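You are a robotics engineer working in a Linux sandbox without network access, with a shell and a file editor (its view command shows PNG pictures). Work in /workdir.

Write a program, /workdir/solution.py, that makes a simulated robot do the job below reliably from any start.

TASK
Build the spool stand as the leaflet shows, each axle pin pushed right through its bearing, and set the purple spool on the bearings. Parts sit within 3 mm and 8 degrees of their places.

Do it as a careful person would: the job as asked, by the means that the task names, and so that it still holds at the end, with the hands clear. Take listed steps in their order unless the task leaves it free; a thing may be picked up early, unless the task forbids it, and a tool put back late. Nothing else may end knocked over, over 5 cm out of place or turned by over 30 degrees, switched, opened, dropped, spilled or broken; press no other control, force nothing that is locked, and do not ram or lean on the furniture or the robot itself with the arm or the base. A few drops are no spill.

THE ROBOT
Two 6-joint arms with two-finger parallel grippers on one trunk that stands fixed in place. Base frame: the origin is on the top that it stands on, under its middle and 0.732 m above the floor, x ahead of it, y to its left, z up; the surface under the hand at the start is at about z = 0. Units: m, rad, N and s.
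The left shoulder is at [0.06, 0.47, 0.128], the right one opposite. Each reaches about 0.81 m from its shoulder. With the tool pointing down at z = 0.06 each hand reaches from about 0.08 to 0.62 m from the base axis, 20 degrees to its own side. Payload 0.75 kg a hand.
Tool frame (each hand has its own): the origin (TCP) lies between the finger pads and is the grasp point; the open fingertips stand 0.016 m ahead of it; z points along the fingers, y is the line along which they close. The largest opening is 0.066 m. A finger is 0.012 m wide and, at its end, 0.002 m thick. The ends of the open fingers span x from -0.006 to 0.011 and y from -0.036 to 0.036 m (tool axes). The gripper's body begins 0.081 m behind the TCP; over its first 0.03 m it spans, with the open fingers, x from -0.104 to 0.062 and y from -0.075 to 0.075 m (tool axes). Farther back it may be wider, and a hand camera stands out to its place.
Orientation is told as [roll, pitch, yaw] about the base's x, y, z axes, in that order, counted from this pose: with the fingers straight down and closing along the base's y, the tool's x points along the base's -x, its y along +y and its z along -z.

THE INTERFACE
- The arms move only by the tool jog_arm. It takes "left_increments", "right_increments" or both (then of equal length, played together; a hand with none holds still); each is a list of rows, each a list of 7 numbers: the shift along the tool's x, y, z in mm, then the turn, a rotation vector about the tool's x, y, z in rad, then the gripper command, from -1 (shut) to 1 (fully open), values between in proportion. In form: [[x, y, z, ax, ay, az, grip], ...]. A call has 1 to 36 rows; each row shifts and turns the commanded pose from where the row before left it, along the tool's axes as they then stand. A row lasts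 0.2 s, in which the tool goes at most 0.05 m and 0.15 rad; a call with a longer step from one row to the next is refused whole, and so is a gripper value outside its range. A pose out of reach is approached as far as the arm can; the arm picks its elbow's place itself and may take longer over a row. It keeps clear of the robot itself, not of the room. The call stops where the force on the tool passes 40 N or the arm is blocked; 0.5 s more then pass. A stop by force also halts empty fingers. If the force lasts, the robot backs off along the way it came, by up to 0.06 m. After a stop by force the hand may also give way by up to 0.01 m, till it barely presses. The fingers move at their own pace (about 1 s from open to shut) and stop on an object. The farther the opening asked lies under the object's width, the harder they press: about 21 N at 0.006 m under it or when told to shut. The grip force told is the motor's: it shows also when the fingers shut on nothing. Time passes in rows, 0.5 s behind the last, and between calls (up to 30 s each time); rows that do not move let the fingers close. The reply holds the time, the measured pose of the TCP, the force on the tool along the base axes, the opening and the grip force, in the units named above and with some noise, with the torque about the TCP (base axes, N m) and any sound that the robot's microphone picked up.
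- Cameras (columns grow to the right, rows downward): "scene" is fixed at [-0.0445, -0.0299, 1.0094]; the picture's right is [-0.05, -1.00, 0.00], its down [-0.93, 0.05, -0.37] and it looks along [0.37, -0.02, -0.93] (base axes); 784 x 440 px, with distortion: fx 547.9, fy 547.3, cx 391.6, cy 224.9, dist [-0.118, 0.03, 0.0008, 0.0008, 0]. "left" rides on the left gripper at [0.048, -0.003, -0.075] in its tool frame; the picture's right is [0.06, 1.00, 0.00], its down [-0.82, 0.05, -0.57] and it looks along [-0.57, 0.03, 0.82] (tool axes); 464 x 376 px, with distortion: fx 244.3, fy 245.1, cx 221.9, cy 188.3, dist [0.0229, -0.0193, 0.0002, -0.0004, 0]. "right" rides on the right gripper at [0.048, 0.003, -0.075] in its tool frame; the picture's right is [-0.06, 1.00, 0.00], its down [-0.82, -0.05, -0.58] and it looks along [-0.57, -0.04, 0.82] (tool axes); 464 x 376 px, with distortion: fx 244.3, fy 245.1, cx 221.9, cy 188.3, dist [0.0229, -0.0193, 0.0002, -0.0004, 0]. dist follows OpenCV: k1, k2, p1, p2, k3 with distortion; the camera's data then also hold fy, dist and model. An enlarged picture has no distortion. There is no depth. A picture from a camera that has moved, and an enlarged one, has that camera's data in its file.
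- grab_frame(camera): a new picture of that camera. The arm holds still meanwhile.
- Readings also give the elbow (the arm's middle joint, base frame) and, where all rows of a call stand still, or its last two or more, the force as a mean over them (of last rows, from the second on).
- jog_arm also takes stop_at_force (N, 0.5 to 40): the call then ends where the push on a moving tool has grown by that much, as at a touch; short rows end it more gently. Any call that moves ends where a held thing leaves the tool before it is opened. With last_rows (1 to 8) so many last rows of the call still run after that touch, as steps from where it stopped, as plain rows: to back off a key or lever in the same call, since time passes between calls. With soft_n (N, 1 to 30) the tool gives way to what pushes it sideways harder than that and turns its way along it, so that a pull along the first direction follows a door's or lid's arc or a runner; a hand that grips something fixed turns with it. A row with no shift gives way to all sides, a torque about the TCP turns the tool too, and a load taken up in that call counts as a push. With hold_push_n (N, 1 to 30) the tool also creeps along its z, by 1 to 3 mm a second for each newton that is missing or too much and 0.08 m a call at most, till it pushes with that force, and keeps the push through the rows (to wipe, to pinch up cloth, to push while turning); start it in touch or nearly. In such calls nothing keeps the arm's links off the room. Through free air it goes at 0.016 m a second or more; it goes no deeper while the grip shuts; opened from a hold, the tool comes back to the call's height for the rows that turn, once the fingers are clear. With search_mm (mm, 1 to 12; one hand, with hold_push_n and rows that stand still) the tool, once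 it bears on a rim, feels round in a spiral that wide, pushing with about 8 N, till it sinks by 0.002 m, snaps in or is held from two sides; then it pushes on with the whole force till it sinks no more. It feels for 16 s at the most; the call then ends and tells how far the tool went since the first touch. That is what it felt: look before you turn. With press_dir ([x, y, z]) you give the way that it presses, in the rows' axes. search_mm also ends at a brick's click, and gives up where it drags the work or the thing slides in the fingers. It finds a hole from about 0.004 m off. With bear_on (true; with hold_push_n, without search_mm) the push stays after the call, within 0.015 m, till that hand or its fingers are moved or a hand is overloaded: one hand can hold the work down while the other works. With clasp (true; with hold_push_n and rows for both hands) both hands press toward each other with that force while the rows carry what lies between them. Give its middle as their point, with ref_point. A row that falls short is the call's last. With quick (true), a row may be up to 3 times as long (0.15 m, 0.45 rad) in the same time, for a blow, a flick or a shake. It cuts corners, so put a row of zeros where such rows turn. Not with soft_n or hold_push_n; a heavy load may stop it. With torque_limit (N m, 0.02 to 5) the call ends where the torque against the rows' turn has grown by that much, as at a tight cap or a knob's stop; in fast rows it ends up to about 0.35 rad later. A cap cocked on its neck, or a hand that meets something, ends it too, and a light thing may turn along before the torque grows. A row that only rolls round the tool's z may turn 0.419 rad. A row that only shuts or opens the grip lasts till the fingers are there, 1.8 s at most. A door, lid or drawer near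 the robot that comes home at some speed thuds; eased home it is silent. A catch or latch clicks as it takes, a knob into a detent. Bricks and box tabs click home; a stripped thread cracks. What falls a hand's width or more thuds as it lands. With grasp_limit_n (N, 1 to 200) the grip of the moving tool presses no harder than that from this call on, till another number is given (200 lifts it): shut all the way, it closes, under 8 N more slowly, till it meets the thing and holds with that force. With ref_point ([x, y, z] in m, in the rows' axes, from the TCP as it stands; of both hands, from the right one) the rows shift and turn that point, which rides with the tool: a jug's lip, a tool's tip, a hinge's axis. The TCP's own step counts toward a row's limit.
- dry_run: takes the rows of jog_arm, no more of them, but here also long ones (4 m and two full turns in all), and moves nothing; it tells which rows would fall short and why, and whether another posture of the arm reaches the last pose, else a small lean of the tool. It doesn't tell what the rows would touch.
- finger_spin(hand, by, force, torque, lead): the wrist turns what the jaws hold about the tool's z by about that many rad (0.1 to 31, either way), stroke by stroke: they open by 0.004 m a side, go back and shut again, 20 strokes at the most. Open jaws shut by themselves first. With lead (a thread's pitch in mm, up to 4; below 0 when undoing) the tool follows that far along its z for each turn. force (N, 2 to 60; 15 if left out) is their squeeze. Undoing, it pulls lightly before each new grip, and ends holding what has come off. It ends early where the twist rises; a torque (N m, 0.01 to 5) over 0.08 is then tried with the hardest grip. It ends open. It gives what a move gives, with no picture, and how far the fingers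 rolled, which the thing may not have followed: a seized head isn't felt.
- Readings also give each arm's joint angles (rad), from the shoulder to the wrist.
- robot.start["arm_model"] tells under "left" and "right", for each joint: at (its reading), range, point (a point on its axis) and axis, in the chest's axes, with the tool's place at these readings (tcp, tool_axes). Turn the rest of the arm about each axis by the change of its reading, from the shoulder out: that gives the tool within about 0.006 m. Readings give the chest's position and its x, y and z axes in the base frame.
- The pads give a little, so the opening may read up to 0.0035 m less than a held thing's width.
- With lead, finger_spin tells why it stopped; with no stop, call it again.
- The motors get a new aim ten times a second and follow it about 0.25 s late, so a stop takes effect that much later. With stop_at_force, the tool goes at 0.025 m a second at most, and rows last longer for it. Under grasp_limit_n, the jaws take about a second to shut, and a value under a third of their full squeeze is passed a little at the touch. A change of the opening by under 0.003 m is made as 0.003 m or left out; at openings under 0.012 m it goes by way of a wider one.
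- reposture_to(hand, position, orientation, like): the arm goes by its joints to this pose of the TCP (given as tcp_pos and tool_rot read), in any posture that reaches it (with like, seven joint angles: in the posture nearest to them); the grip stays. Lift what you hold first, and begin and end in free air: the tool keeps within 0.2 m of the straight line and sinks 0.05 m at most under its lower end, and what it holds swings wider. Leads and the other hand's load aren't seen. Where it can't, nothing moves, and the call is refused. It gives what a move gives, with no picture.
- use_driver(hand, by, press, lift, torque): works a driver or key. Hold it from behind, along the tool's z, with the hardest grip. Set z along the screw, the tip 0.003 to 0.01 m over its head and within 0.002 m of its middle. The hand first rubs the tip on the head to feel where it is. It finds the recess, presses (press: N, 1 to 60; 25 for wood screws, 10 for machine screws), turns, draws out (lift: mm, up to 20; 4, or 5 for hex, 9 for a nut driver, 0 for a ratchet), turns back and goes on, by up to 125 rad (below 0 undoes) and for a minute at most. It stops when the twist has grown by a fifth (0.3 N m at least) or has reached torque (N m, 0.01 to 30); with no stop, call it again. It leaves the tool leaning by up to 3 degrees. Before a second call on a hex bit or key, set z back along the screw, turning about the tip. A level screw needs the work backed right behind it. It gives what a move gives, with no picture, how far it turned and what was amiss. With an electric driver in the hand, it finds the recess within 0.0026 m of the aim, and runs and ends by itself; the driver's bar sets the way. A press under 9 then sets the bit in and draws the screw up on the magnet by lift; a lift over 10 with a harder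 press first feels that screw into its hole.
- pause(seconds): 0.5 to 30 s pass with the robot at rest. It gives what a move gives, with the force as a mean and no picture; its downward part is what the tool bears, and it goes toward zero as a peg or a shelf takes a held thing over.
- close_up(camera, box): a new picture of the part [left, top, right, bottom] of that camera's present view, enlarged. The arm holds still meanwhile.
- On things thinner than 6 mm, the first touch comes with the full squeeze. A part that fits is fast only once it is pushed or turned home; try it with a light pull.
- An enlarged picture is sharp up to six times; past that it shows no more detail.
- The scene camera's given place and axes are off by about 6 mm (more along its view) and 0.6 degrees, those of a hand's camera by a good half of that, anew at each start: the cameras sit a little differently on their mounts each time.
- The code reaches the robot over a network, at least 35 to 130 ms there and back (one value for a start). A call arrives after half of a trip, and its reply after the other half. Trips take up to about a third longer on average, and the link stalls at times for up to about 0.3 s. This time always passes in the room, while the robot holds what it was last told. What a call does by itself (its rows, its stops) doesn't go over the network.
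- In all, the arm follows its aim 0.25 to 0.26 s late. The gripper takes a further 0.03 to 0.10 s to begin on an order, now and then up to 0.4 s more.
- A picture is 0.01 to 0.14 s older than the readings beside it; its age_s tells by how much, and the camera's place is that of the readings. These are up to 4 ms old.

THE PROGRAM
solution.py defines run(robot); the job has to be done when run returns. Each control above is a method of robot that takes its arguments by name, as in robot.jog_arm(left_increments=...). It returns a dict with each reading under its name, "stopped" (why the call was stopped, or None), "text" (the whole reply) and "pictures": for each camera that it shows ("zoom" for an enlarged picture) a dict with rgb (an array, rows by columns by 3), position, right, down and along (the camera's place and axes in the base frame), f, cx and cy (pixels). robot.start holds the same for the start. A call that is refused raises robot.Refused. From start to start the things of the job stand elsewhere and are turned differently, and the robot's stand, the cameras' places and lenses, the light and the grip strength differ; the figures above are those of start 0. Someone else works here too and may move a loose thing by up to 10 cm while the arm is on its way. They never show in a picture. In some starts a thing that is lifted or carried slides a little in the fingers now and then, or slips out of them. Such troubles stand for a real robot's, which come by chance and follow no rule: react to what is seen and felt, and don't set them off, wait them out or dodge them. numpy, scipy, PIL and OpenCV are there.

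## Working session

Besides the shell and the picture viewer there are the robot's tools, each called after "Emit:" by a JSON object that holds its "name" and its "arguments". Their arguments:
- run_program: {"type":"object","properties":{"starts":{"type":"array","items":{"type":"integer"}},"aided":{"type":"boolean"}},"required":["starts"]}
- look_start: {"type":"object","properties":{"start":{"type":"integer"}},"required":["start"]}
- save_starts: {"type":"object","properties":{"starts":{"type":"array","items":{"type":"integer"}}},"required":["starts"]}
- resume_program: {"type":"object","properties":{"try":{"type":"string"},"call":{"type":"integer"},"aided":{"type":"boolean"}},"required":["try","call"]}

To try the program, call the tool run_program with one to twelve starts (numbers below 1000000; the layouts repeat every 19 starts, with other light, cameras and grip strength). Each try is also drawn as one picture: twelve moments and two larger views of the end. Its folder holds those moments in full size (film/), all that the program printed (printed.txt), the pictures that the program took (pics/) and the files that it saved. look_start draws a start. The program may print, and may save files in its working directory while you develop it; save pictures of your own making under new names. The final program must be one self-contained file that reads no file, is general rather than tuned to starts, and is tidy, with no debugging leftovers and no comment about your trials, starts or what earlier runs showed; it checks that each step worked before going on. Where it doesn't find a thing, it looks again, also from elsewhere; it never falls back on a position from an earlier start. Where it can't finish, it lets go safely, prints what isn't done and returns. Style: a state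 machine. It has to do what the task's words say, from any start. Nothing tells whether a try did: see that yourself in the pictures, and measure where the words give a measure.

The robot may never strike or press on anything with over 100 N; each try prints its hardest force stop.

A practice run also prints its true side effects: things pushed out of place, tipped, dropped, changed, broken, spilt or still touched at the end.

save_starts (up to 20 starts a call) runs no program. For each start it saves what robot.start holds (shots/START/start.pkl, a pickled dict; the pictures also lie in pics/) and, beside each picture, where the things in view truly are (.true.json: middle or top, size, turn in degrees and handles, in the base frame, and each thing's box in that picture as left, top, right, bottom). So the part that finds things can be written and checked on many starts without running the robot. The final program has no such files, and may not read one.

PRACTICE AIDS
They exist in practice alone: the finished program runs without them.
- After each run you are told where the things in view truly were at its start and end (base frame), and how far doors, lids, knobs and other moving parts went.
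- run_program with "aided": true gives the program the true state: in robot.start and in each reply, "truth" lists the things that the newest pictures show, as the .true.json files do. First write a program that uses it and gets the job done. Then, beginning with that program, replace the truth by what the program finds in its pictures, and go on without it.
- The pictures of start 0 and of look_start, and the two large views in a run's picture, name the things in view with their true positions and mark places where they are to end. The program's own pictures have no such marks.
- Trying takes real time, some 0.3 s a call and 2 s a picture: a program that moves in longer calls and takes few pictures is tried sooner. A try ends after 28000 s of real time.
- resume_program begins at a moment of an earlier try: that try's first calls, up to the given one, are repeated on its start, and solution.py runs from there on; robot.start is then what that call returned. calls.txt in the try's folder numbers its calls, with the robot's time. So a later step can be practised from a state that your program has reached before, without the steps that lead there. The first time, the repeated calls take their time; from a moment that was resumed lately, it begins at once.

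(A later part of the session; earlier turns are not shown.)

```bash
cd /workdir; sed -n 1,380p dev/src/f_job.py
```

```text
# ---------------------------------------------------------------- ways to look at things and to hold them

PIN_GRIPS = [shift(0, y, z) @ posture(-90, lean) for lean, y, z in ((20, -9.5, -3), (0, -9.5, -3), (-15, -11, -1.5))]
PIN_START = SHAFT_LENGTH + 3
PIN_TRIES = ((0, 0), (0, 1.2), (0, -1.2), (-1, 0), (1, 0))
PIN_HOVER = shift(0, -PIN_START - 9, 2)
LEANS = (0, -10, 10, -20, 20, -30, 30, -40, 40)
STAND_REACHES = [10, 7, 5, 3, 3, 2, 1.2, 1.0]
PERCHES = (0, 8, 20)
EASES = (1, 0.6, 0.3, 0.01)
SPOOL_SLACK = (4, 3.3, 4)


def sights(point, facings, leans, distances, ahead=0):
    """Fingertip poses from which the hand's camera sees a point that lies so far along the fingers and so far ahead."""
    return [shift(*point) @ posture(facing, lean) @ shift(ahead, 0, -distance)
            for distance in distances for lean in leans for facing in facings]


def close_sights(thing, aside=0):
    """Poses for a close look at a thing; with aside, from that many degrees farther round it and from farther off."""
    facing, leans, distance, ahead = {PIN: (-90, (20, 0, -20), 30, 0), BEARING: (90, (-10, 0, -25), 32, 20),
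                                      SPOOL: (0, (20, 0, -20, -35), 100, 10)}[thing.shape]
    if thing.upended:
        leans = (0, 10, -20)
    facing += np.degrees(heading(thing.place)) + aside
    return [pose for sides in ((0, 180), (45, 225, 135, 315), (90, 270)) for pose in
            sights(thing.at, np.add(facing, sides), leans, np.add(distance + 30 * bool(aside), (0, 40)), ahead)]


def grips(thing):
    """Fingertip poses to take a thing by, the best first. What is upended is taken aslant, so that it can be turned over."""
    place = thing.place
    if thing.shape is PIN and thing.upended:
        poses = [place @ turn(y=rad(roll)) @ shift(0, -8, -2) @ posture(-90, -52) for roll in range(0, 360, 45)]
    elif thing.shape is PIN:
        poses = [place @ shift(0, -HEAD_LENGTH / 2, -2) @ posture(facing, lean) for lean in LEANS[:7] for facing in (-90, 90)]
    elif thing.upended:
        under = place @ turn(x=-np.copysign(np.pi / 2, place[2, 1])) @ shift(z=-1.6)
        poses = [under @ posture(facing, lean) @ shift(x=np.clip(lean / 5, -4.5, 4.5))
                 for lean in (-48, 0, -10, 10) for facing in range(0, 360, 15)]
        poses = [pose for pose in poses if abs(pose[2, 1]) < 0.25]
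    else:
        above = 45 if thing.shape is SPOOL else 3
        poses = [place @ posture(facing, lean) @ shift(z=-above) for lean in LEANS for facing in (0, 180)]
    return [pose for pose in poses if pose[2, 2] < -0.6]


def pinches(hole, gap):
    """Fingertip poses with one finger behind the head of a pin that stands out by a gap, and one behind the rail."""
    middle = hole @ shift(y=RAIL_HALF - (HEAD_LENGTH + gap) / 2)
    return [middle @ posture(facing, lean) @ shift(z=-3.2) for lean in LEANS[:7] for facing in (0, 180)]


def holds(pocket):
    """Fingertip poses, in the stand's frame, that press on the plate across from a pocket; those in line with its pin first."""
    end, side = np.sign(pocket.seat[:2, 3])
    return [shift(x * end, -39 * side, PLATE_TOP + 1.5) @ turn(x=side * rad(away), y=-end * rad(along)) @ posture(-side * 90 + facing)
            for x in (AXLE_X, 20, 0) for facing in (0, 30, -30, 60, -60, 90, -90) for away in (15, 25, 35) for along in (0, 15)]


def settings(place, held):
    """Fingertip poses that bring a round thing to a place, however it is turned about its axis; upright hands first."""
    poses = [place @ turn(z=flip) @ turn(y=rad(angle)) @ inv(held) for angle in range(0, 360, 5) for flip in (0, np.pi)]
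    return sorted((pose for pose in poses if pose[2, 2] < -0.6), key=lambda pose: pose[2, 2])


def layings(shape, held):
    """Fingertip poses that lay a pin on its side, or a bearing on its face, at the origin."""
    if shape is BEARING:
        return settings(BEARING.rests[-1], held)[::4]
    return [pose for rest in PIN.rests[:12:2] for pose in settings(rest, held)[:2]]


def over_walls(pose, width):
    """A pose in the stand's frame, raised or lowered till the fingertips are just clear of the rails."""
    lowest = apply(pose, np.vstack([finger(width, side, 1) for side in (1, -1)]))[:, 2].min()
    return shift(z=RAIL_TOP + 2.3 - lowest) @ pose


# ---------------------------------------------------------------- moving and looking

class Crew:
    """Both hands and the scene camera at work in the room, one hand at a time."""

    def __init__(self, robot):
        self.hands = [Hand(robot, name) for name in ("left", "right")]
        self.scene, self.scene_error = Camera(robot, "scene"), np.eye(4)
        self.room = Room([hand.shoulder for hand in self.hands])
        self.margin, self.overview, self.helper = 30, None, None

    def nearest_first(self, point):
        return sorted(self.hands, key=lambda hand: norm(hand.shoulder - point))

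    def other(self, hand):
        return self.hands[1 - self.hands.index(hand)]

    def ease(self, hand, pose, skip=(), width=OPEN):
        """How well a hand can take a pose: 1 with room and reach to spare, little where it was once stopped, 0 not at all."""
        points = hand_points(width)
        placed = apply(pose, points)
        room = min(self.room.clearance(placed, list(skip) + [hand.thing]), placed[points[:, 2] < -80, 2].min() - BOARD_Z)
        q = hand.solve(pose, 0.1) if room > self.margin / 4 else None
        if q is None:
            return 0.0
        if any(np.all(np.abs(gap(pose, other)) < [25, 25, 45, 0.15, 0.15, 0.3]) for other in hand.shunned):
            return EASES[-1]
        return min(ramp(room / self.margin, 0.2, 1), ramp(q[2], 0.45, 0.9), ramp(abs(q[5]), 3.3, 2.8))

    def pick(self, hand, poses, skip=(), width=OPEN):
        """The first pose that the hand takes with ease, else the one that it takes best; or None."""
        best, most = None, 0.0
        for pose in poses:
            ease = self.ease(hand, pose, skip, width)
            if ease == 1:
                return pose
            if ease > most:
                best, most = pose, ease
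        return best

    def need(self, hand, poses, skip=(), width=OPEN):
        pose = self.pick(hand, poses, skip, width)
        if pose is None:
            raise Trouble(f"the {hand.name} hand has no room or reach for its next step")
        return pose

    def route(self, hand, q, target, width):
        """Up, across and down to a pose, as low as the way is clear, if need be with some joints first; or None."""
        points = hand_points(width)
        load = np.vstack(hand.thing.shape.placed(hand.held)) if hand.thing else points

        def clear(pose):
            own, carried = apply(pose, points), apply(pose, load)
            return min(self.room.clearance(np.vstack([own, carried]), [hand.thing]),
                       own[:, 2].min() - PARTS_TOP, carried[:, 2].min() - FIXTURE_TOP) > self.margin

        for first in ([], [0], [1, 2, 3, 4, 5]):
            for height in range(55, 320, 12):
                up, over = (shift(z=max(0, height - pose[2, 3])) @ pose for pose in (hand.tip(q), target))
                if clear(up) and clear(over):
                    rise, above = hand.line(q, up), hand.solve(over, 0.03)
                    if rise is None or above is None:
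                        break
                    via = np.where(np.isin(range(6), first), above, rise[-1])
                    across, down = hand.swing(rise[-1], via)[1:] + hand.swing(via, above)[1:], hand.line(above, target)
                    if down and all(clear(hand.tip(between)) for between in across):
                        return rise + across + across[-1:] + down
        return None

    def travel(self, hand, target, opening=None):
        """Takes a hand to a pose, once the other one is out of the way or stationed to help."""
        if not self.helper:
            self.rest(self.other(hand))
        self.move(hand, target, opening)

    def move(self, hand, target, opening):
        width = max(hand.width, opening or 0)
        path = self.route(hand, hand.q, target, width)
        if path is None:
            back = self.route(hand, hand.q, self.resting_pose(hand), width)
            onward = back and self.route(hand, back[-1], target, width)
            path = onward and back + onward
        if not path:
            hand.shunned.append(target)
            raise Trouble(f"no clear way for the {hand.name} hand")
        hand.follow(path, opening)

    def station(self, hand):
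        """A hand stays where it is to help, and the other one keeps clear of it."""
        self.helper, self.room.helper = hand, cKDTree(np.vstack([apply(hand.tip(), hand_points(hand.width))] + hand.load_solids()))

    @staticmethod
    def resting_pose(hand):
        return shift(*hand.shoulder) @ shift(220, hand.side * 20, 110) @ DOWN

    def rest(self, hand):
        if not hand.synced or norm(gap(hand.tip(), self.resting_pose(hand))[:3]) > 40:
            self.move(hand, self.resting_pose(hand), None if hand.thing else OPEN)

    def scene_look(self):
        return Look(self.scene.picture(), inv(self.scene_error) @ self.scene.first.pose)

    def look_from(self, hand, poses):
        """A look from the best of some poses, or None where none will do."""
        pose = self.pick(hand, poses)
        if pose is None:
            return None
        self.travel(hand, pose, OPEN)
        return hand.look()

    def overviews(self, aims):
        """Looks and their cameras: by the scene camera, then by the hands' at each of some points from two sides."""
        for hand in self.hands:
            self.rest(hand)
        yield self.scene_look(), self.scene
        for aim, facing in itertools.product(aims, (90, 0)):
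            hand = self.nearest_first(aim)[0]
            facings = np.degrees(heading(self.room.board)) + hand.side * (facing + np.array([0, 180, -25, 25]))
            look = self.look_from(hand, sights(aim, facings, (-10, 5, -25), (110, 160, 210), 80))
            if look:
                yield look, hand.camera

    def find_rack(self):
        """The middle of the largest dark patch on the board, which is where the bearings are kept."""
        room, points = self.room, apply(self.room.board, grid(BOARD_X - 8, BOARD_Y - 8, 4))
        for hand in self.hands:
            self.rest(hand)
        hidden_by = [solid for thing in room.things() for solid in thing.shape.placed(thing.place)]
        return best_place(correlate(darkness(self.scene_look().top_view(points, hidden_by)), np.ones((9, 41))), points)[1]

    def fit_stand(self, look, expected, hidden_by=(), sigmas=(8, 2, 0.015, 0.08)):
        """Fits the stand where it is expected, or else wherever the picture shows it."""
        def places():
            yield expected
            for place in look.spot(STAND, self.room.level):
                yield place @ turn(z=np.pi * (np.cos(heading(place) - heading(expected)) < 0))

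        for place in places():
            heads = [apply(place @ pocket.hole, HEAD) for pocket in self.room.pockets if pocket.has_pin]
            fit = look.find(STAND, place, resting(place, *sigmas), STAND_REACHES, 3 * sigmas[0], list(hidden_by) + heads)
            if fit.count > 50 and fit.support > (0.7 if fit.count < 200 else 0.55):
                return fit
        return None

    def see_stand(self, hand, look, hidden_by=()):
        """The stand's place as this hand sees it now."""
        fit = self.fit_stand(look, self.room.stand.place, hidden_by)
        if fit is None:
            raise Trouble("the stand is not to be seen where it was")
        hand.expect_stand(fit.place, 5, 0.05)
        hand.learn(look, fit)
        self.room.stand.place = hand.stand
        return fit.place

    def calibrate(self, hand):
        """Looks at the stand from three sides, to learn where the hand and its fingertips truly are."""
        stand, side, sightings = self.room.stand, hand.side, []
        hand.forget_offsets()
        hand.expect_stand(stand.place, 15, 0.02)
        hidden_by = SPOOL.placed(self.room.spool.place) if self.room.spool else []
        for facing, lean, distance in ((90, 22, 130), (0, 0, 90), (90, 22, 60), (40, 10, 120), (-40, 0, 150), (130, 10, 150)):
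            look = self.look_from(hand, sights(stand.at, [side * facing], (lean, lean - 15, lean - 30),
                                               np.add(distance, (0, 40, 80, 120, 160)), 10))
            fit = look and self.fit_stand(look, hand.stand, hidden_by, (12, 8, 0.06, 0.1))
            if fit:
                hand.enlarge(look, STAND, fit.place, 5)
                fit = look.find(STAND, fit.place, resting(fit.place, 8, 8, 0.05, 0.1), STAND_REACHES[4:], 0, hidden_by)
                hand.learn(look, fit)
                sightings.append((look, fit))
            if len(sightings) >= 3 and hand.find_fingers([look.view for look, _ in sightings]):
                hand.forget_offsets()
                hand.expect_stand(stand.place, 15, 0.02)
                for look, fit in sightings:
                    hand.learn(look, fit)
                return
        raise Trouble(f"the {hand.name} hand could not get its bearings from the stand")

    def find_cradle(self, hand):
        """The place between the chocks, where the spool cannot roll; None where they do not show."""
        room, points = self.room, apply(self.room.board, grid(BOARD_X - 8, BOARD_Y - 8, 2) + [0, 0, CHOCK_TOP / 2])
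        self.rest(hand)
        hidden_by = STAND.placed(room.stand.place) + (hand.load_solids() or SPOOL.placed(room.spool.place))
        dark = darkness(self.scene_look().top_view(points, hidden_by))
        for back in (0, 80, -60):
            aim = apply(room.board, [0, hand.side * (0.7 * BOARD_Y + back), 0])
            poses = sights(aim, np.array([0, -30, 30, -90]) * hand.side, (25, 10, -5), (170, 200, 240))
            look = None if hand.thing else self.look_from(hand, poses)
            if look:
                newer = darkness(look.top_view(points, hidden_by))
                dark = np.where(np.isnan(newer), dark, newer)
            score, point = find_chocks(dark, points)
            if score > 0.3 and (look or hand.thing):
                return shift(point[0], point[1], BOARD_Z + SPOOL_RADIUS) @ turn(z=heading(room.board))
        return None

    def free_places(self):
        """Points of the bare board, those that both hands reach best first."""
        points = apply(self.room.board, grid(BOARD_X, BOARD_Y, 4))
        bare = np.pad(darkness(self.overview.top_view(points))[1:-1, 1:-1] < 0.5, 1)
        wide = 4 * cv2.distanceTransform(bare.astype(np.uint8), cv2.DIST_L2, 5) > 26
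        points = [point for point in points[::5, ::5][wide[::5, ::5]] if self.room.clearance(point[None]) > 36]
        return sorted(points, key=lambda point: max(norm(point - hand.shoulder) for hand in self.hands))


# ---------------------------------------------------------------- the job

class Job(Crew):
    """The state machine: each state is a method that does one step, checks it and returns the next state."""

    MOST_TROUBLES, MOST_STEPS = 20, 400

    def __init__(self, robot):
        super().__init__(robot)
        self.refusal = robot.Refused
        self.calibrated = self.spool_seated = False
        self.hand = self.thing = self.pocket = self.goal = self.wanted = self.lost = None
        self.fitter = self.pin_grip = self.hold = self.taken_at = self.spool_goal = None

    def run(self, state):
        troubles = 0
        for _ in range(self.MOST_STEPS):
            try:
                state = state()
            except (Trouble, self.refusal) as trouble:
                print(f"Trouble in {state.__name__}: {trouble}")
                state, troubles = self.recover, troubles + 1
            if state is None or troubles > self.MOST_TROUBLES:
                break
        self.finish()

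    def survey(self):
        """With both hands out of the way, finds the board, the stand and the spool."""
        room = self.room
        for hand in self.hands:
            self.rest(hand)
        look = self.scene_look()
        if room.board is None or not self.calibrated:
            clearness, board = find_board(look)
            if clearness < 0.25:
                raise Trouble("the kit board is not to be seen")
            room.board = board
        self.watch(look)
        if not room.stand:
            self.wanted = STAND
            return self.search
        return self.choose if self.calibrated else self.get_bearings

    def watch(self, look):
        """Notes the stand and the spool where a look shows them, unless that is about where they were."""
        room = self.room
        for shape, known in ((STAND, room.stand), (SPOOL, room.spool)):
            for place in look.spot(shape, room.level, 0.75 if known else 0.45)[:1]:
                place = levelled(look.find(shape, place, resting(place, 10, 1, 0.01, 0.2), [10, 7, 5, 4, 3]).place)
                if not known:
                    setattr(room, "stand" if shape is STAND else "spool", Thing(shape, place))
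                elif known.strays(place, 25, 15):
                    known.place = place @ turn(z=np.pi * (np.cos(heading(place) - heading(known.place)) < 0))

    def get_bearings(self):
        """Both hands learn where they are; the scene camera's error follows from that."""
        room = self.room
        for hand in self.hands[::-1]:
            self.calibrate(hand)
        for hand, belief in [(hand, (self.other(hand).state, self.other(hand).covariance)) for hand in self.hands]:
            hand.agree(*belief)
        error = shift(*room.stand.at - np.mean([hand.stand[:3, 3] for hand in self.hands], axis=0))
        error[2, 3] = 0
        self.scene_error, room.board = error @ self.scene_error, inv(error) @ room.board
        for thing in room.things():
            thing.place = inv(error) @ thing.place
        self.calibrated, self.margin = True, 10
        return self.choose

    def search(self):
        """Looks for another thing of the wanted kind: where one was lost or at the rack, then, if none is known, all over."""
        room, shape = self.room, self.wanted
        near, self.lost, known = self.lost.at if self.lost else self.find_rack(), None, len(room.things(shape))
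        points = apply(room.board, grid(BOARD_X + 100, BOARD_Y + 100, 25).reshape(-1, 3))
        points = np.array(sorted((point for point in points if room.level(point) is not None), key=lambda point: norm(point - near)))
        all_over = sorted(apply(room.board, grid(0, 280, 140)[0]), key=lambda point: norm(point - near))
        for aims, within in (([near], points[norm(points - near, axis=1) < 130]), (all_over, points)):
            for look, camera in self.overviews(aims):
                close = within if camera is self.scene else within[norm(within - look.camera[:3, 3], axis=1) < 400]
                for part in itertools.chain([look], look.tiles(camera, close) if shape in (PIN, BEARING) else ()):
                    if shape in (STAND, SPOOL):
                        self.watch(part)
                    else:
                        for place in part.spot(shape, room.level, 0.4, PERCHES[:1] if camera is self.scene else PERCHES):
                            room.note(shape, place)
                    if len(room.things(shape)) > known:
                        return self.choose if self.calibrated else self.get_bearings
            if known:
                return self.choose
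        room.mistaken = []
        for pocket in room.pockets:
            pocket.doubtful = shape is BEARING and not pocket.has_bearing
        raise Trouble("a part is nowhere to be seen")
```

```bash
cd /workdir; sed -n 381,851p dev/src/f_job.py | head -c 29000
```

```text
    def spool_in_the_way(self):
        room, points = self.room, hand_points(46)
        if room.cradle is not None and not room.spool.strays(room.cradle, 30, 20):
            return False
        pockets = [pocket for pocket in room.pockets if not pocket.pin_home]
        poses = [room.stand.place @ pocket.hole @ shift(z=up) @ DOWN for pocket in pockets for up in (3, 30)]
        return (any(room.spool.distance(apply(pose, points)) < 15 for pose in poses)
                or any(not self.fitting(pocket) and self.fitting(pocket, room.spool) for pocket in pockets))

    def choose(self):
        """Decides what comes next in the leaflet's order."""
        room = self.room
        if self.spool_seated:
            return None
        self.pocket = next((pocket for pocket in room.pockets if pocket.doubtful), None)
        if self.pocket:
            return self.check_bearing
        self.overview = self.scene_look()
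        self.watch(self.overview)
        if self.lost:
            self.wanted = self.lost.shape
            return self.search
        empty = [pocket for pocket in room.pockets if not pocket.has_bearing]
        unpinned = [pocket for pocket in room.pockets if not pocket.pin_home]
        if not room.spool or not unpinned:
            self.wanted, self.goal = SPOOL, self.watch_stand
        elif self.spool_in_the_way():
            self.wanted, self.goal = SPOOL, self.park_spool
            if room.cradle is None:
                room.cradle = self.find_cradle(self.nearest_first(room.spool.at)[0])
        elif empty:
            self.wanted, self.goal, self.pocket = BEARING, self.seat_bearing, empty[0]
        else:
            self.wanted, self.goal, self.pocket = PIN, self.hold_stand, unpinned[0]
            if self.pocket.has_pin:
                return self.check_pin
        return self.assign if room.things(self.wanted) else self.search

    def assign(self):
        """Decides which hand takes which thing of the wanted kind, and how."""
        room = self.room
        things = sorted(room.things(self.wanted), key=lambda thing: (thing.failures, norm(thing.at - room.stand.at)))
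        if self.wanted is PIN:
            fitting = self.fitting(self.pocket)
            if fitting is None:
                raise Trouble("no hand can get at the pin's hole")
            self.fitter, self.pin_grip, self.hold = fitting
            for thing in things:
                if not thing.upended and self.ease(self.fitter, thing.place @ self.pin_grip, [thing], 32) > EASES[-1]:
                    self.hand, self.thing = self.fitter, thing
                    return self.locate
            self.goal = self.relay
        for thing in things:
            for hand in self.nearest_first(thing.at)[::(-1) ** thing.failures]:
                if self.pick(hand, grips(thing), [thing], thing.handling[1]) is not None:
                    self.hand, self.thing = hand, thing
                    return self.locate
        room.loose = []
        raise Trouble("no hand can get at the next part")

    def fitting(self, pocket, ignored=None):
        """The hand that pushes in a pocket's pin, its grip, and the other hand's hold on the stand; or None."""
        stand, hole = self.room.stand, self.room.stand.place @ pocket.hole
        hand, holder = self.nearest_first(apply(hole, [0, -100, 0]))
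        for least, grip in itertools.product(EASES, PIN_GRIPS):
            poses = [hole @ back @ grip for back in (shift(), PIN_HOVER, shift(z=30) @ PIN_HOVER, shift(z=30))]
            if all(self.ease(hand, pose, [stand, ignored], 26) >= least for pose in poses):
                taken = cKDTree(np.vstack([apply(pose, hand_points(26)) for pose in poses]))
                for hold in holds(pocket):
                    pose = stand.place @ hold
                    apart = min(taken.query(apply(shift(z=z) @ pose, hand_points(30)))[0].min() for z in (0, 45))
                    free = all(pin.distance(apply(pose, hand_points(1))) > 3 for pin in self.room.fitted())
                    if apart > 24 and free and self.ease(holder, pose, [stand, ignored], 0) >= least:
                        return hand, grip, hold
        return None

    def locate(self):
        """Takes a close look at the chosen thing."""
        hand, thing, room = self.hand, self.thing, self.room
        shape, small = thing.shape, thing.shape is not SPOOL
        for aside in (0, 135, 60):
            look = self.look_from(hand, close_sights(thing, aside))
            if look and small:
                look = look.closer(hand.camera, thing.at, 24)
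            places = look.spot(shape, room.level, 0.4, PERCHES if small else PERCHES[:1]) if look else []
            for place in sorted(filter(lambda place: not room.is_fitted(Thing(shape, place)), places),
                                key=lambda place: norm(place[:3, 3] - thing.at))[:1]:
                fit = (look.find(shape, place, [8, 8, 8, 0.3, 0.3, 0.3], [3, 3, 2, 2, 1.5, 1, 0.7]) if small else
                       look.find(shape, place, resting(place, 4, 1, 0.01, 0.15), [6, 4, 3, 2, 1, 1]))
                if fit.support > 0.55:
                    strayed, tilt = thing.strays(fit.place, 15, 25), abs(fit.place[2, 1])
                    thing.place = levelled(unrolled(fit.place)) if tilt < 0.1 else unrolled(fit.place) if tilt < 0.95 else fit.place
                    thing.confirmed = True
                    return self.choose if strayed else self.grasp
        room.mistaken += [] if thing.confirmed else [thing]
        self.forget(thing)
        return self.choose

    def forget(self, thing):
        if thing is self.room.spool:
            self.room.spool = None
        else:
            self.room.loose, self.lost = [other for other in self.room.loose if other is not thing], thing

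    def grasp(self):
        """Takes the chosen thing and lifts it."""
        hand, thing = self.hand, self.thing
        width, opening, height = thing.handling
        poses = [thing.place @ self.pin_grip] if self.goal == self.hold_stand else grips(thing)
        grip = self.pick(hand, poses, [thing], opening)
        if grip is None:
            return self.choose
        turned = norm(gap(hand.tip(), grip)[3:]) > rad(35)
        self.travel(hand, shift(z=height) @ grip, opening)
        if turned and (thing.shape is PIN or thing.upended):
            fit = hand.look().closer(hand.camera, thing.at, 20).find(thing.shape, thing.place, [4, 4, 4, 0.05, 0.05, 0.05], [3, 2, 1.5, 1, 0.7], 10)
            if fit.support > 0.6:
                grip, thing.place = (shift(*fit.place[:3, 3] - thing.at) @ pose for pose in (grip, thing.place))
                hand.go(shift(z=height) @ grip)
        self.taken_at = grip
        hand.go(grip, step=8)
        if not hand.settle(grip, [2, 1.5, 2] if thing.shape is SPOOL else [1, 1, 0.9]) and gap(hand.tip(), grip)[2] < -4:
            raise Trouble("the fingers did not get down to the part")
        hand.grip(0)
        if not -2.5 < hand.width - width < 1.5:
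            self.forget(thing)
            raise Trouble(f"the fingers closed to {hand.width:.1f} mm, not to the part's {width:.0f} mm")
        x, _, z = (inv(hand.tip()) @ grip)[:3, 3]
        hand.take(thing, shift(x, 0, z) @ inv(grip) @ thing.place)
        self.room.loose = [other for other in self.room.loose if other is not thing]
        hand.go(shift(z=22) @ grip, step=8, free=False)
        return self.goal

    def let_go(self, hand, opening, rise):
        hand.take(None, None)
        hand.grip(opening)
        hand.go(shift(z=rise) @ hand.tip(), step=12)

    def put_down(self, hand, pose):
        """Sets the held thing down, with the fingertips at that pose."""
        thing, held = hand.thing, hand.held
        self.travel(hand, shift(z=16) @ pose)
        hand.settle(shift(z=16) @ pose, [1.5, 1, 2])
        hand.go(shift(z=-1) @ pose, step=4, free=False)
        thing.place = pose @ held if abs((pose @ held)[2, 1]) > 0.9 else unrolled(pose @ held)
        self.room.loose += [] if thing.shape is SPOOL else [thing]
        self.let_go(hand, thing.handling[1], thing.handling[2] + 3)

    def park_spool(self):
        """Sets the held spool between the chocks, out of the hands' way; till now it may have hidden them."""
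        hand, room = self.hand, self.room
        if room.cradle is None:
            room.cradle = self.find_cradle(hand)
        if room.cradle is None:
            raise Trouble("the chocks for the spool are not to be seen")
        self.see_held_spool(hand, hand.look())
        self.put_down(hand, self.need(hand, settings(room.cradle, hand.held), width=SPOOL_WIDTH))
        room.spool.place = room.cradle
        return self.choose

    def see_held(self, hand, look, sigmas, reaches, hidden_by=()):
        """Measures how the held thing sits in the fingers; tells whether it could."""
        fit = look.find(hand.thing.shape, hand.tip() @ hand.held, sigmas, reaches, hidden_by=hidden_by)
        if fit.support > 0.6:
            hand.held = inv(hand.tip()) @ fit.place
        return fit.support > 0.6

    def see_held_spool(self, hand, look):
        self.see_held(hand, look, [6, 0.7, 6, 0.02, 0.01, 0.02], [8, 5, 3, 2, 1])

    def seating(self, hand, held, width):
        """The fingertip pose, in the stand's frame, from which a bearing that is held so drops into the pocket; or None."""
        stand = self.room.stand
        pose = self.pick(hand, (stand.place @ over_walls(pose, width) for pose in settings(self.pocket.seat, held)), [stand], width + 12)
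        return None if pose is None else inv(stand.place) @ pose

    def seat_bearing(self):
        """Lowers the held bearing into its pocket and lets it drop."""
        hand, pocket, room = self.hand, self.pocket, self.room
        if hand.thing.upended:
            look = hand.look()
            hand.enlarge(look, BEARING, hand.tip() @ hand.held, 6)
            self.see_held(hand, look, [2, 2, 2, 0.1, 0.1, 0.1], [3, 2, 1, 1])
        stand, release = room.stand.place, self.seating(hand, hand.held, hand.width)
        if release is None:
            hand.thing.failures += 1
            return self.relay
        hover = shift(z=RAIL_TOP + BEARING_RADIUS + 2 - (release @ hand.held)[2, 3]) @ release
        self.travel(hand, stand @ shift(z=5) @ hover)
        for _ in range(3):
            seen = self.see_stand(hand, hand.look(), hand.load_solids())
            if Thing(STAND, stand).strays(seen, 12, 8):
                return self.seat_bearing
            hand.go(seen @ hover)
            hand.settle(seen @ hover, [1.2, 0.5, 1], apply(inv(release), (release @ hand.held)[:3, 3] - [0, 0, 10]), seen[:3, :3])
            hand.go(seen @ release, step=4, free=False)
            if gap(hand.tip(), seen @ release)[2] > -3.5:
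                pocket.doubtful, self.lost = True, Thing(BEARING, seen @ pocket.seat)
                self.let_go(hand, hand.width + 13, 25)
                return self.check_bearing
            hand.go(seen @ shift(z=3) @ hover, step=6, free=False)
        raise Trouble("the bearing does not go into the slot")

    def check_bearing(self):
        """Looks whether a pocket holds a bearing."""
        hand, pocket = self.hand, self.pocket
        seat = self.room.stand.place @ pocket.seat
        if norm((inv(hand.tip()) @ seat)[:3, 3] - [0, 0, 35]) > 10 or hand.tip()[2, 2] > -0.85:
            facings = np.degrees(heading(seat)) + np.array([0, 180, 30, -30, 150, -150])
            self.travel(hand, self.need(hand, sights(seat[:3, 3], facings, LEANS[:7], (38, 60, 100))), OPEN)
        look = hand.look()
        stand = self.see_stand(hand, look)
        hand.enlarge(look, BEARING, stand @ pocket.seat, 14)
        pocket.has_bearing, pocket.doubtful = shows_seated_bearing(look, stand, pocket.seat), False
        if pocket.has_bearing:
            self.lost = None
        return self.choose

    def relay(self):
        """Lays the held thing on the bare board, where and how it can be taken well for fitting."""
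        hand, shape = self.hand, self.hand.thing.shape
        self.goal = self.relay
        for least, point, pose in itertools.product(EASES, self.free_places()[:30], layings(shape, hand.held)):
            pose = shift(*point) @ pose
            if self.ease(hand, pose, width=36) >= least and (
                    shape is BEARING or self.ease(self.fitter, unrolled(pose @ hand.held) @ self.pin_grip, width=32) >= least):
                self.put_down(hand, pose)
                return self.choose
        raise Trouble("no free place to lay the part down")

    def see_pin_and_stand(self, hand):
        """Measures the held pin and the stand in one look; returns the pose of the pin's hole."""
        look = hand.look()
        hand.enlarge(look, PIN, hand.tip() @ hand.held, 8)
        if not self.see_held(hand, look, [1, 3, 2, 0.08, 0.03, 0.02], [3, 2, 1, 1], STAND.placed(self.room.stand.place)[1:]):
            raise Trouble("the pin is not in the fingers as it was taken")
        return self.see_stand(hand, look, hand.load_solids()) @ self.pocket.hole

    def hold_stand(self):
        """The free hand presses the stand onto the board, so that the pin cannot push it along."""
        hand, holder, room = self.hand, self.other(self.hand), self.room
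        stand = room.stand.place
        waits = [stand @ self.pocket.hole @ shift(0, -back, up) @ PIN_HOVER @ inv(hand.held) for back, up in ((15, 15), (0, 10))]
        self.travel(hand, self.need(hand, waits, [room.stand], 24))
        self.station(hand)
        self.travel(holder, self.need(holder, [shift(z=45) @ stand @ self.hold], width=30), 30)
        seen = self.see_stand(holder, holder.look())
        if Thing(STAND, stand).strays(seen, 12, 8):
            self.dismiss_helper()
            return self.put_back
        holder.go(shift(z=25) @ seen @ self.hold, opening=1)
        holder.settle(shift(z=25) @ seen @ self.hold, [2, 1, 2], axes=seen[:3, :3])
        holder.go(shift(z=0.5) @ seen @ self.hold, step=5, free=False)
        self.station(holder)
        holder.bear_down(28)
        if abs(gap(holder.tip(), seen @ self.hold)[2]) > 3.5:
            raise Trouble("the fingertips do not stand on the stand's plate")
        return self.insert_pin

    def dismiss_helper(self):
        helper, self.helper, self.room.helper = self.helper, None, None
        if helper and not helper.thing:
            if helper.load:
                helper.bear_down(0)
            helper.go(shift(z=45) @ helper.tip(), step=8)
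            self.rest(helper)

    def line_up(self, hole, depth, aside):
        """Brings the held pin's tip to a depth in its hole, that far off the axis; returns the hole and the tip's place in it."""
        hand, tip = self.hand, [0, SHAFT_LENGTH, 0]
        aim = hole @ shift(aside[0], depth - SHAFT_LENGTH, aside[1]) @ inv(hand.held)
        hand.go(aim, step=6 if depth < 0 else 1.5, free=depth < 0)
        hand.settle(aim, [0.6, 1.2, 0.6], apply(hand.held, tip), hole[:3, :3], 6 if depth < 0 else 2)
        hole = self.see_pin_and_stand(hand)
        return hole, apply(inv(hole) @ hand.tip() @ hand.held, tip)

    def insert_pin(self):
        """Lines the held pin up with its hole and pushes it in."""
        hand, pocket, room = self.hand, self.pocket, self.room
        self.travel(hand, self.need(hand, [room.stand.place @ pocket.hole @ PIN_HOVER @ inv(hand.held)], [room.stand], 24))
        seen = self.see_pin_and_stand(hand)
        for aside in PIN_TRIES:
            for slack in (0.7, 0.9, 1.1):
                seen, tip = self.line_up(seen, -2.5, aside)
                if norm(tip[::2] - aside) < slack:
                    break
            seen, tip = self.line_up(seen, 3.5, aside)
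            if tip[1] > 2:
                break
        else:
            self.line_up(seen, -4, (0, 0))
            raise Trouble("the pin does not find its hole")
        pin, held = hand.thing, hand.held
        push = hand.line(hand.q, seen @ shift(y=3) @ inv(held), 2)
        if push is None:
            raise Trouble("the hole is out of reach")
        hand.take(None, None)
        pocket.has_pin = True
        hand.follow(push, free=False)
        seen = self.see_stand(hand, hand.look(), PIN.placed(hand.tip() @ held)) @ pocket.hole
        if (inv(seen) @ hand.tip() @ held)[1, 3] < -8:
            hand.go(hand.tip() @ held @ shift(y=-PIN_START) @ inv(held), step=3, free=False)
            hand.take(pin, held)
            pocket.has_pin = False
            raise Trouble("the pin does not go in")
        hand.follow([hand.q], free=False)
        self.let_go(hand, 26, 22)
        self.dismiss_helper()
        return self.check_pin

    def check_pin(self):
        """Measures the gap between the pin's head and the wall."""
        pocket, room = self.pocket, self.room
        hole = room.stand.place @ pocket.hole
        options = ((hand, self.pick(hand, pinches(hole, 2), [room.stand], 46)) for hand in self.nearest_first(hole[:3, 3]))
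        hand, pinch = next((option for option in options if option[1] is not None), (self.hand, None))
        if pinch is None:
            raise Trouble("no hand can get at the pin")
        self.hand = hand
        self.travel(hand, shift(z=24) @ pinch, 46)
        look = hand.look()
        hole = self.see_stand(hand, look) @ pocket.hole
        hand.enlarge(look, PIN, hole @ shift(y=-4), 10)
        fit = max((look.find(PIN_HEAD, hole @ turn(y=rad(roll)), [1, 8, 1, 0.03, 0.2, 0.03], [3, 2, 1, 1], 18)
                   for roll in (0, -15, 15)), key=lambda fit: fit.count)
        off = to_twist(inv(hole) @ fit.place)
        pocket.has_pin = fit.support > 0.6 and norm(off[:3:2]) < 3.5
        pocket.pin_gap = -off[1]
        if not pocket.has_pin:
            self.lost = Thing(PIN, hole)
            raise Trouble("the pin is not in its hole")
        pocket.touches += 1
        if pocket.pin_gap > 1.2:
            if pocket.touches > 6:
                raise Trouble("the pin does not go home")
            return self.press_pin
        pocket.pin_home = True
        return self.choose

    def press_pin(self):
        """Pinches the pin home between its head and the rail, so that the stand is not pushed along."""
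        hand, pocket, room = self.hand, self.pocket, self.room
        hole, opening = room.stand.place @ pocket.hole, min(2 * RAIL_HALF + HEAD_LENGTH + pocket.pin_gap + 10, OPEN)
        pinch = self.need(hand, pinches(hole, pocket.pin_gap), [room.stand], opening)
        hand.go(shift(z=14) @ pinch, step=8, opening=opening)
        hand.go(pinch, step=5)
        hand.settle(pinch, [1.2, 1.5, 0.8], axes=hole[:3, :3])
        hand.grip(0)
        self.let_go(hand, 44, 22)
        return self.check_pin

    def watch_stand(self):
        """The spool hides the stand from the hand that carries it, so the other hand comes to watch from the side."""
        hand, watcher, room = self.hand, self.other(self.hand), self.room
        self.see_held_spool(hand, hand.look())
        seat = room.stand.place @ shift(z=SPOOL_Z)
        release = self.need(hand, settings(seat, hand.held), width=SPOOL_WIDTH)
        taken = cKDTree(np.vstack([apply(shift(z=z) @ release, hand_points(OPEN)) for z in (0, 50)] + SPOOL.placed(seat)))
        facings = np.degrees(heading(seat)) + np.array([45, -45, 135, -135, 30, -30, 150, -150, 60, -60, 120, -120])
        poses = [pose for pose in sights(seat[:3, 3] - [0, 0, 40], facings, (-25, -35, -15), (130, 160, 190), 40)
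                 if (pose[:3, 3] - seat[:3, 3]) @ (watcher.shoulder - hand.shoulder) > 0
                 and taken.query(apply(pose, hand_points(OPEN)))[0].min() > 40]
        self.spool_goal = inv(room.stand.place) @ release @ hand.held
        self.station(hand)
        self.travel(watcher, self.need(watcher, poses), OPEN)
        self.station(watcher)
        expected = Thing(STAND, room.stand.place)
        if expected.strays(self.see_stand(watcher, watcher.look()), 20, 10):
            self.dismiss_helper()
            return self.watch_stand
        return self.set_spool

    def spool_offset(self, spool):
        """The spool's place, as the watching hand sees it, and how far the foot of its flanges is from where it belongs."""
        look = self.helper.look()
        fingers_there = [apply(self.hand.tip(), solid) for solid in hand_solids(self.hand.width)]
        stand = self.see_stand(self.helper, look, SPOOL.placed(spool) + fingers_there)
        self.helper.enlarge(look, SPOOL, spool, 10)
        fit = look.find(SPOOL, spool, [6, 6, 6, 0.015, 0.001, 0.015], [8, 5, 3, 2, 1, 1], 15, fingers_there)
        if fit.support < 0.6:
            raise Trouble("the spool is not to be seen over the stand")
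        own = unrolled(inv(stand) @ fit.place)
        return fit.place, apply(own, [0, 0, -SPOOL_RADIUS]) - [0, 0, SPOOL_Z - SPOOL_RADIUS]

    def set_spool(self):
        """Lowers the held spool onto the bearings, guided by the watching hand."""
        hand, room = self.hand, self.room

        def aim(height):
            return room.stand.place @ shift(z=height) @ self.spool_goal @ inv(hand.held)

        self.travel(hand, aim(20))
        for _ in range(8):
            spool, (x, y, z) = self.spool_offset(hand.tip() @ hand.held)
            hand.held = inv(hand.tip()) @ spool
            if np.all(np.abs([x, y, z]) < SPOOL_SLACK):
                room.spool.place = spool
                self.let_go(hand, OPEN, 50)
                return self.check_spool
            if abs(x) < 2.5 and abs(y) < 1.5:
                hand.go(aim(-1.5), step=6, free=False)
            else:
                hand.go(aim(13), step=12)
                foot = apply(inv(aim(0)), apply(room.stand.place, [0, 0, SPOOL_Z - SPOOL_RADIUS]))
                hand.settle(aim(13), [1.5, 0.8, 2], foot, room.stand.place[:3, :3])
        raise Trouble("the spool does not get down to the bearings")

    def check_spool(self):
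        self.room.spool.place, offset = self.spool_offset(self.room.spool.place)
        self.spool_seated = np.all(np.abs(offset) < SPOOL_SLACK)
        if not self.spool_seated:
            raise Trouble("the spool does not sit on the bearings")
        self.dismiss_helper()
        return self.choose

    def recover(self):
        """After a trouble: up and away, then another try with what is still held, or a fresh look at everything."""
        hand = self.hand
        if self.thing:
            self.thing.failures += 1
        if hand is None:
            return self.survey
        for each in self.hands:
            each.synced = False
        hand.grip(hand.opening)
        if hand.thing and hand.width < 3:
            self.lose(hand)
        if not hand.thing and hand.opening == 0:
            hand.grip(min(hand.width + 14, OPEN))
        if hand.tip()[2, 3] < TALLEST + 20:
            hand.go(shift(z=25) @ hand.tip(), step=10, free=False)
        self.dismiss_helper()
        if not hand.thing:
            return self.survey
        self.watch(self.scene_look())
        return self.goal if hand.thing.failures % 2 else self.put_back

    def lose(self, hand):
        """Notes that the fingers are empty; a bearing may have dropped into a pocket."""
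        thing = hand.thing
        thing.place = hand.tip() @ hand.held
        for pocket in self.room.pockets:
            near = norm((self.room.stand.place @ pocket.seat)[:3, 3] - thing.at) < 70
            pocket.doubtful |= thing.shape is BEARING and near and not pocket.has_bearing
        self.forget(thing)
        hand.take(None, None)

    def put_back(self):
        """Sets the held thing down where it was taken."""
        self.put_down(self.hand, self.taken_at)
        return self.survey

    def finish(self):
        """Puts back what is still held, takes the hands away and tells what is not done."""
        for hand in self.hands:
            try:
                if hand.thing:
                    self.put_back()
                self.rest(hand)
            except (Trouble, self.refusal) as trouble:
                print(f"The {hand.name} hand stays where it is: {trouble}")
        pockets = self.room.pockets
        missing = [f"{count} {name}" for name, count in (("bearing(s)", sum(not pocket.has_bearing for pocket in pockets)),
                                                         ("pin(s)", sum(not pocket.pin_home for pocket in pockets)),
                                                         ("spool", int(not self.spool_seated))) if count]
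        print("Not done: " + ", ".join(missing) + " not in place." if missing else "The stand is built and the spool is on it.")


def run(robot):
    job = Job(robot)
    job.run(job.survey)
```

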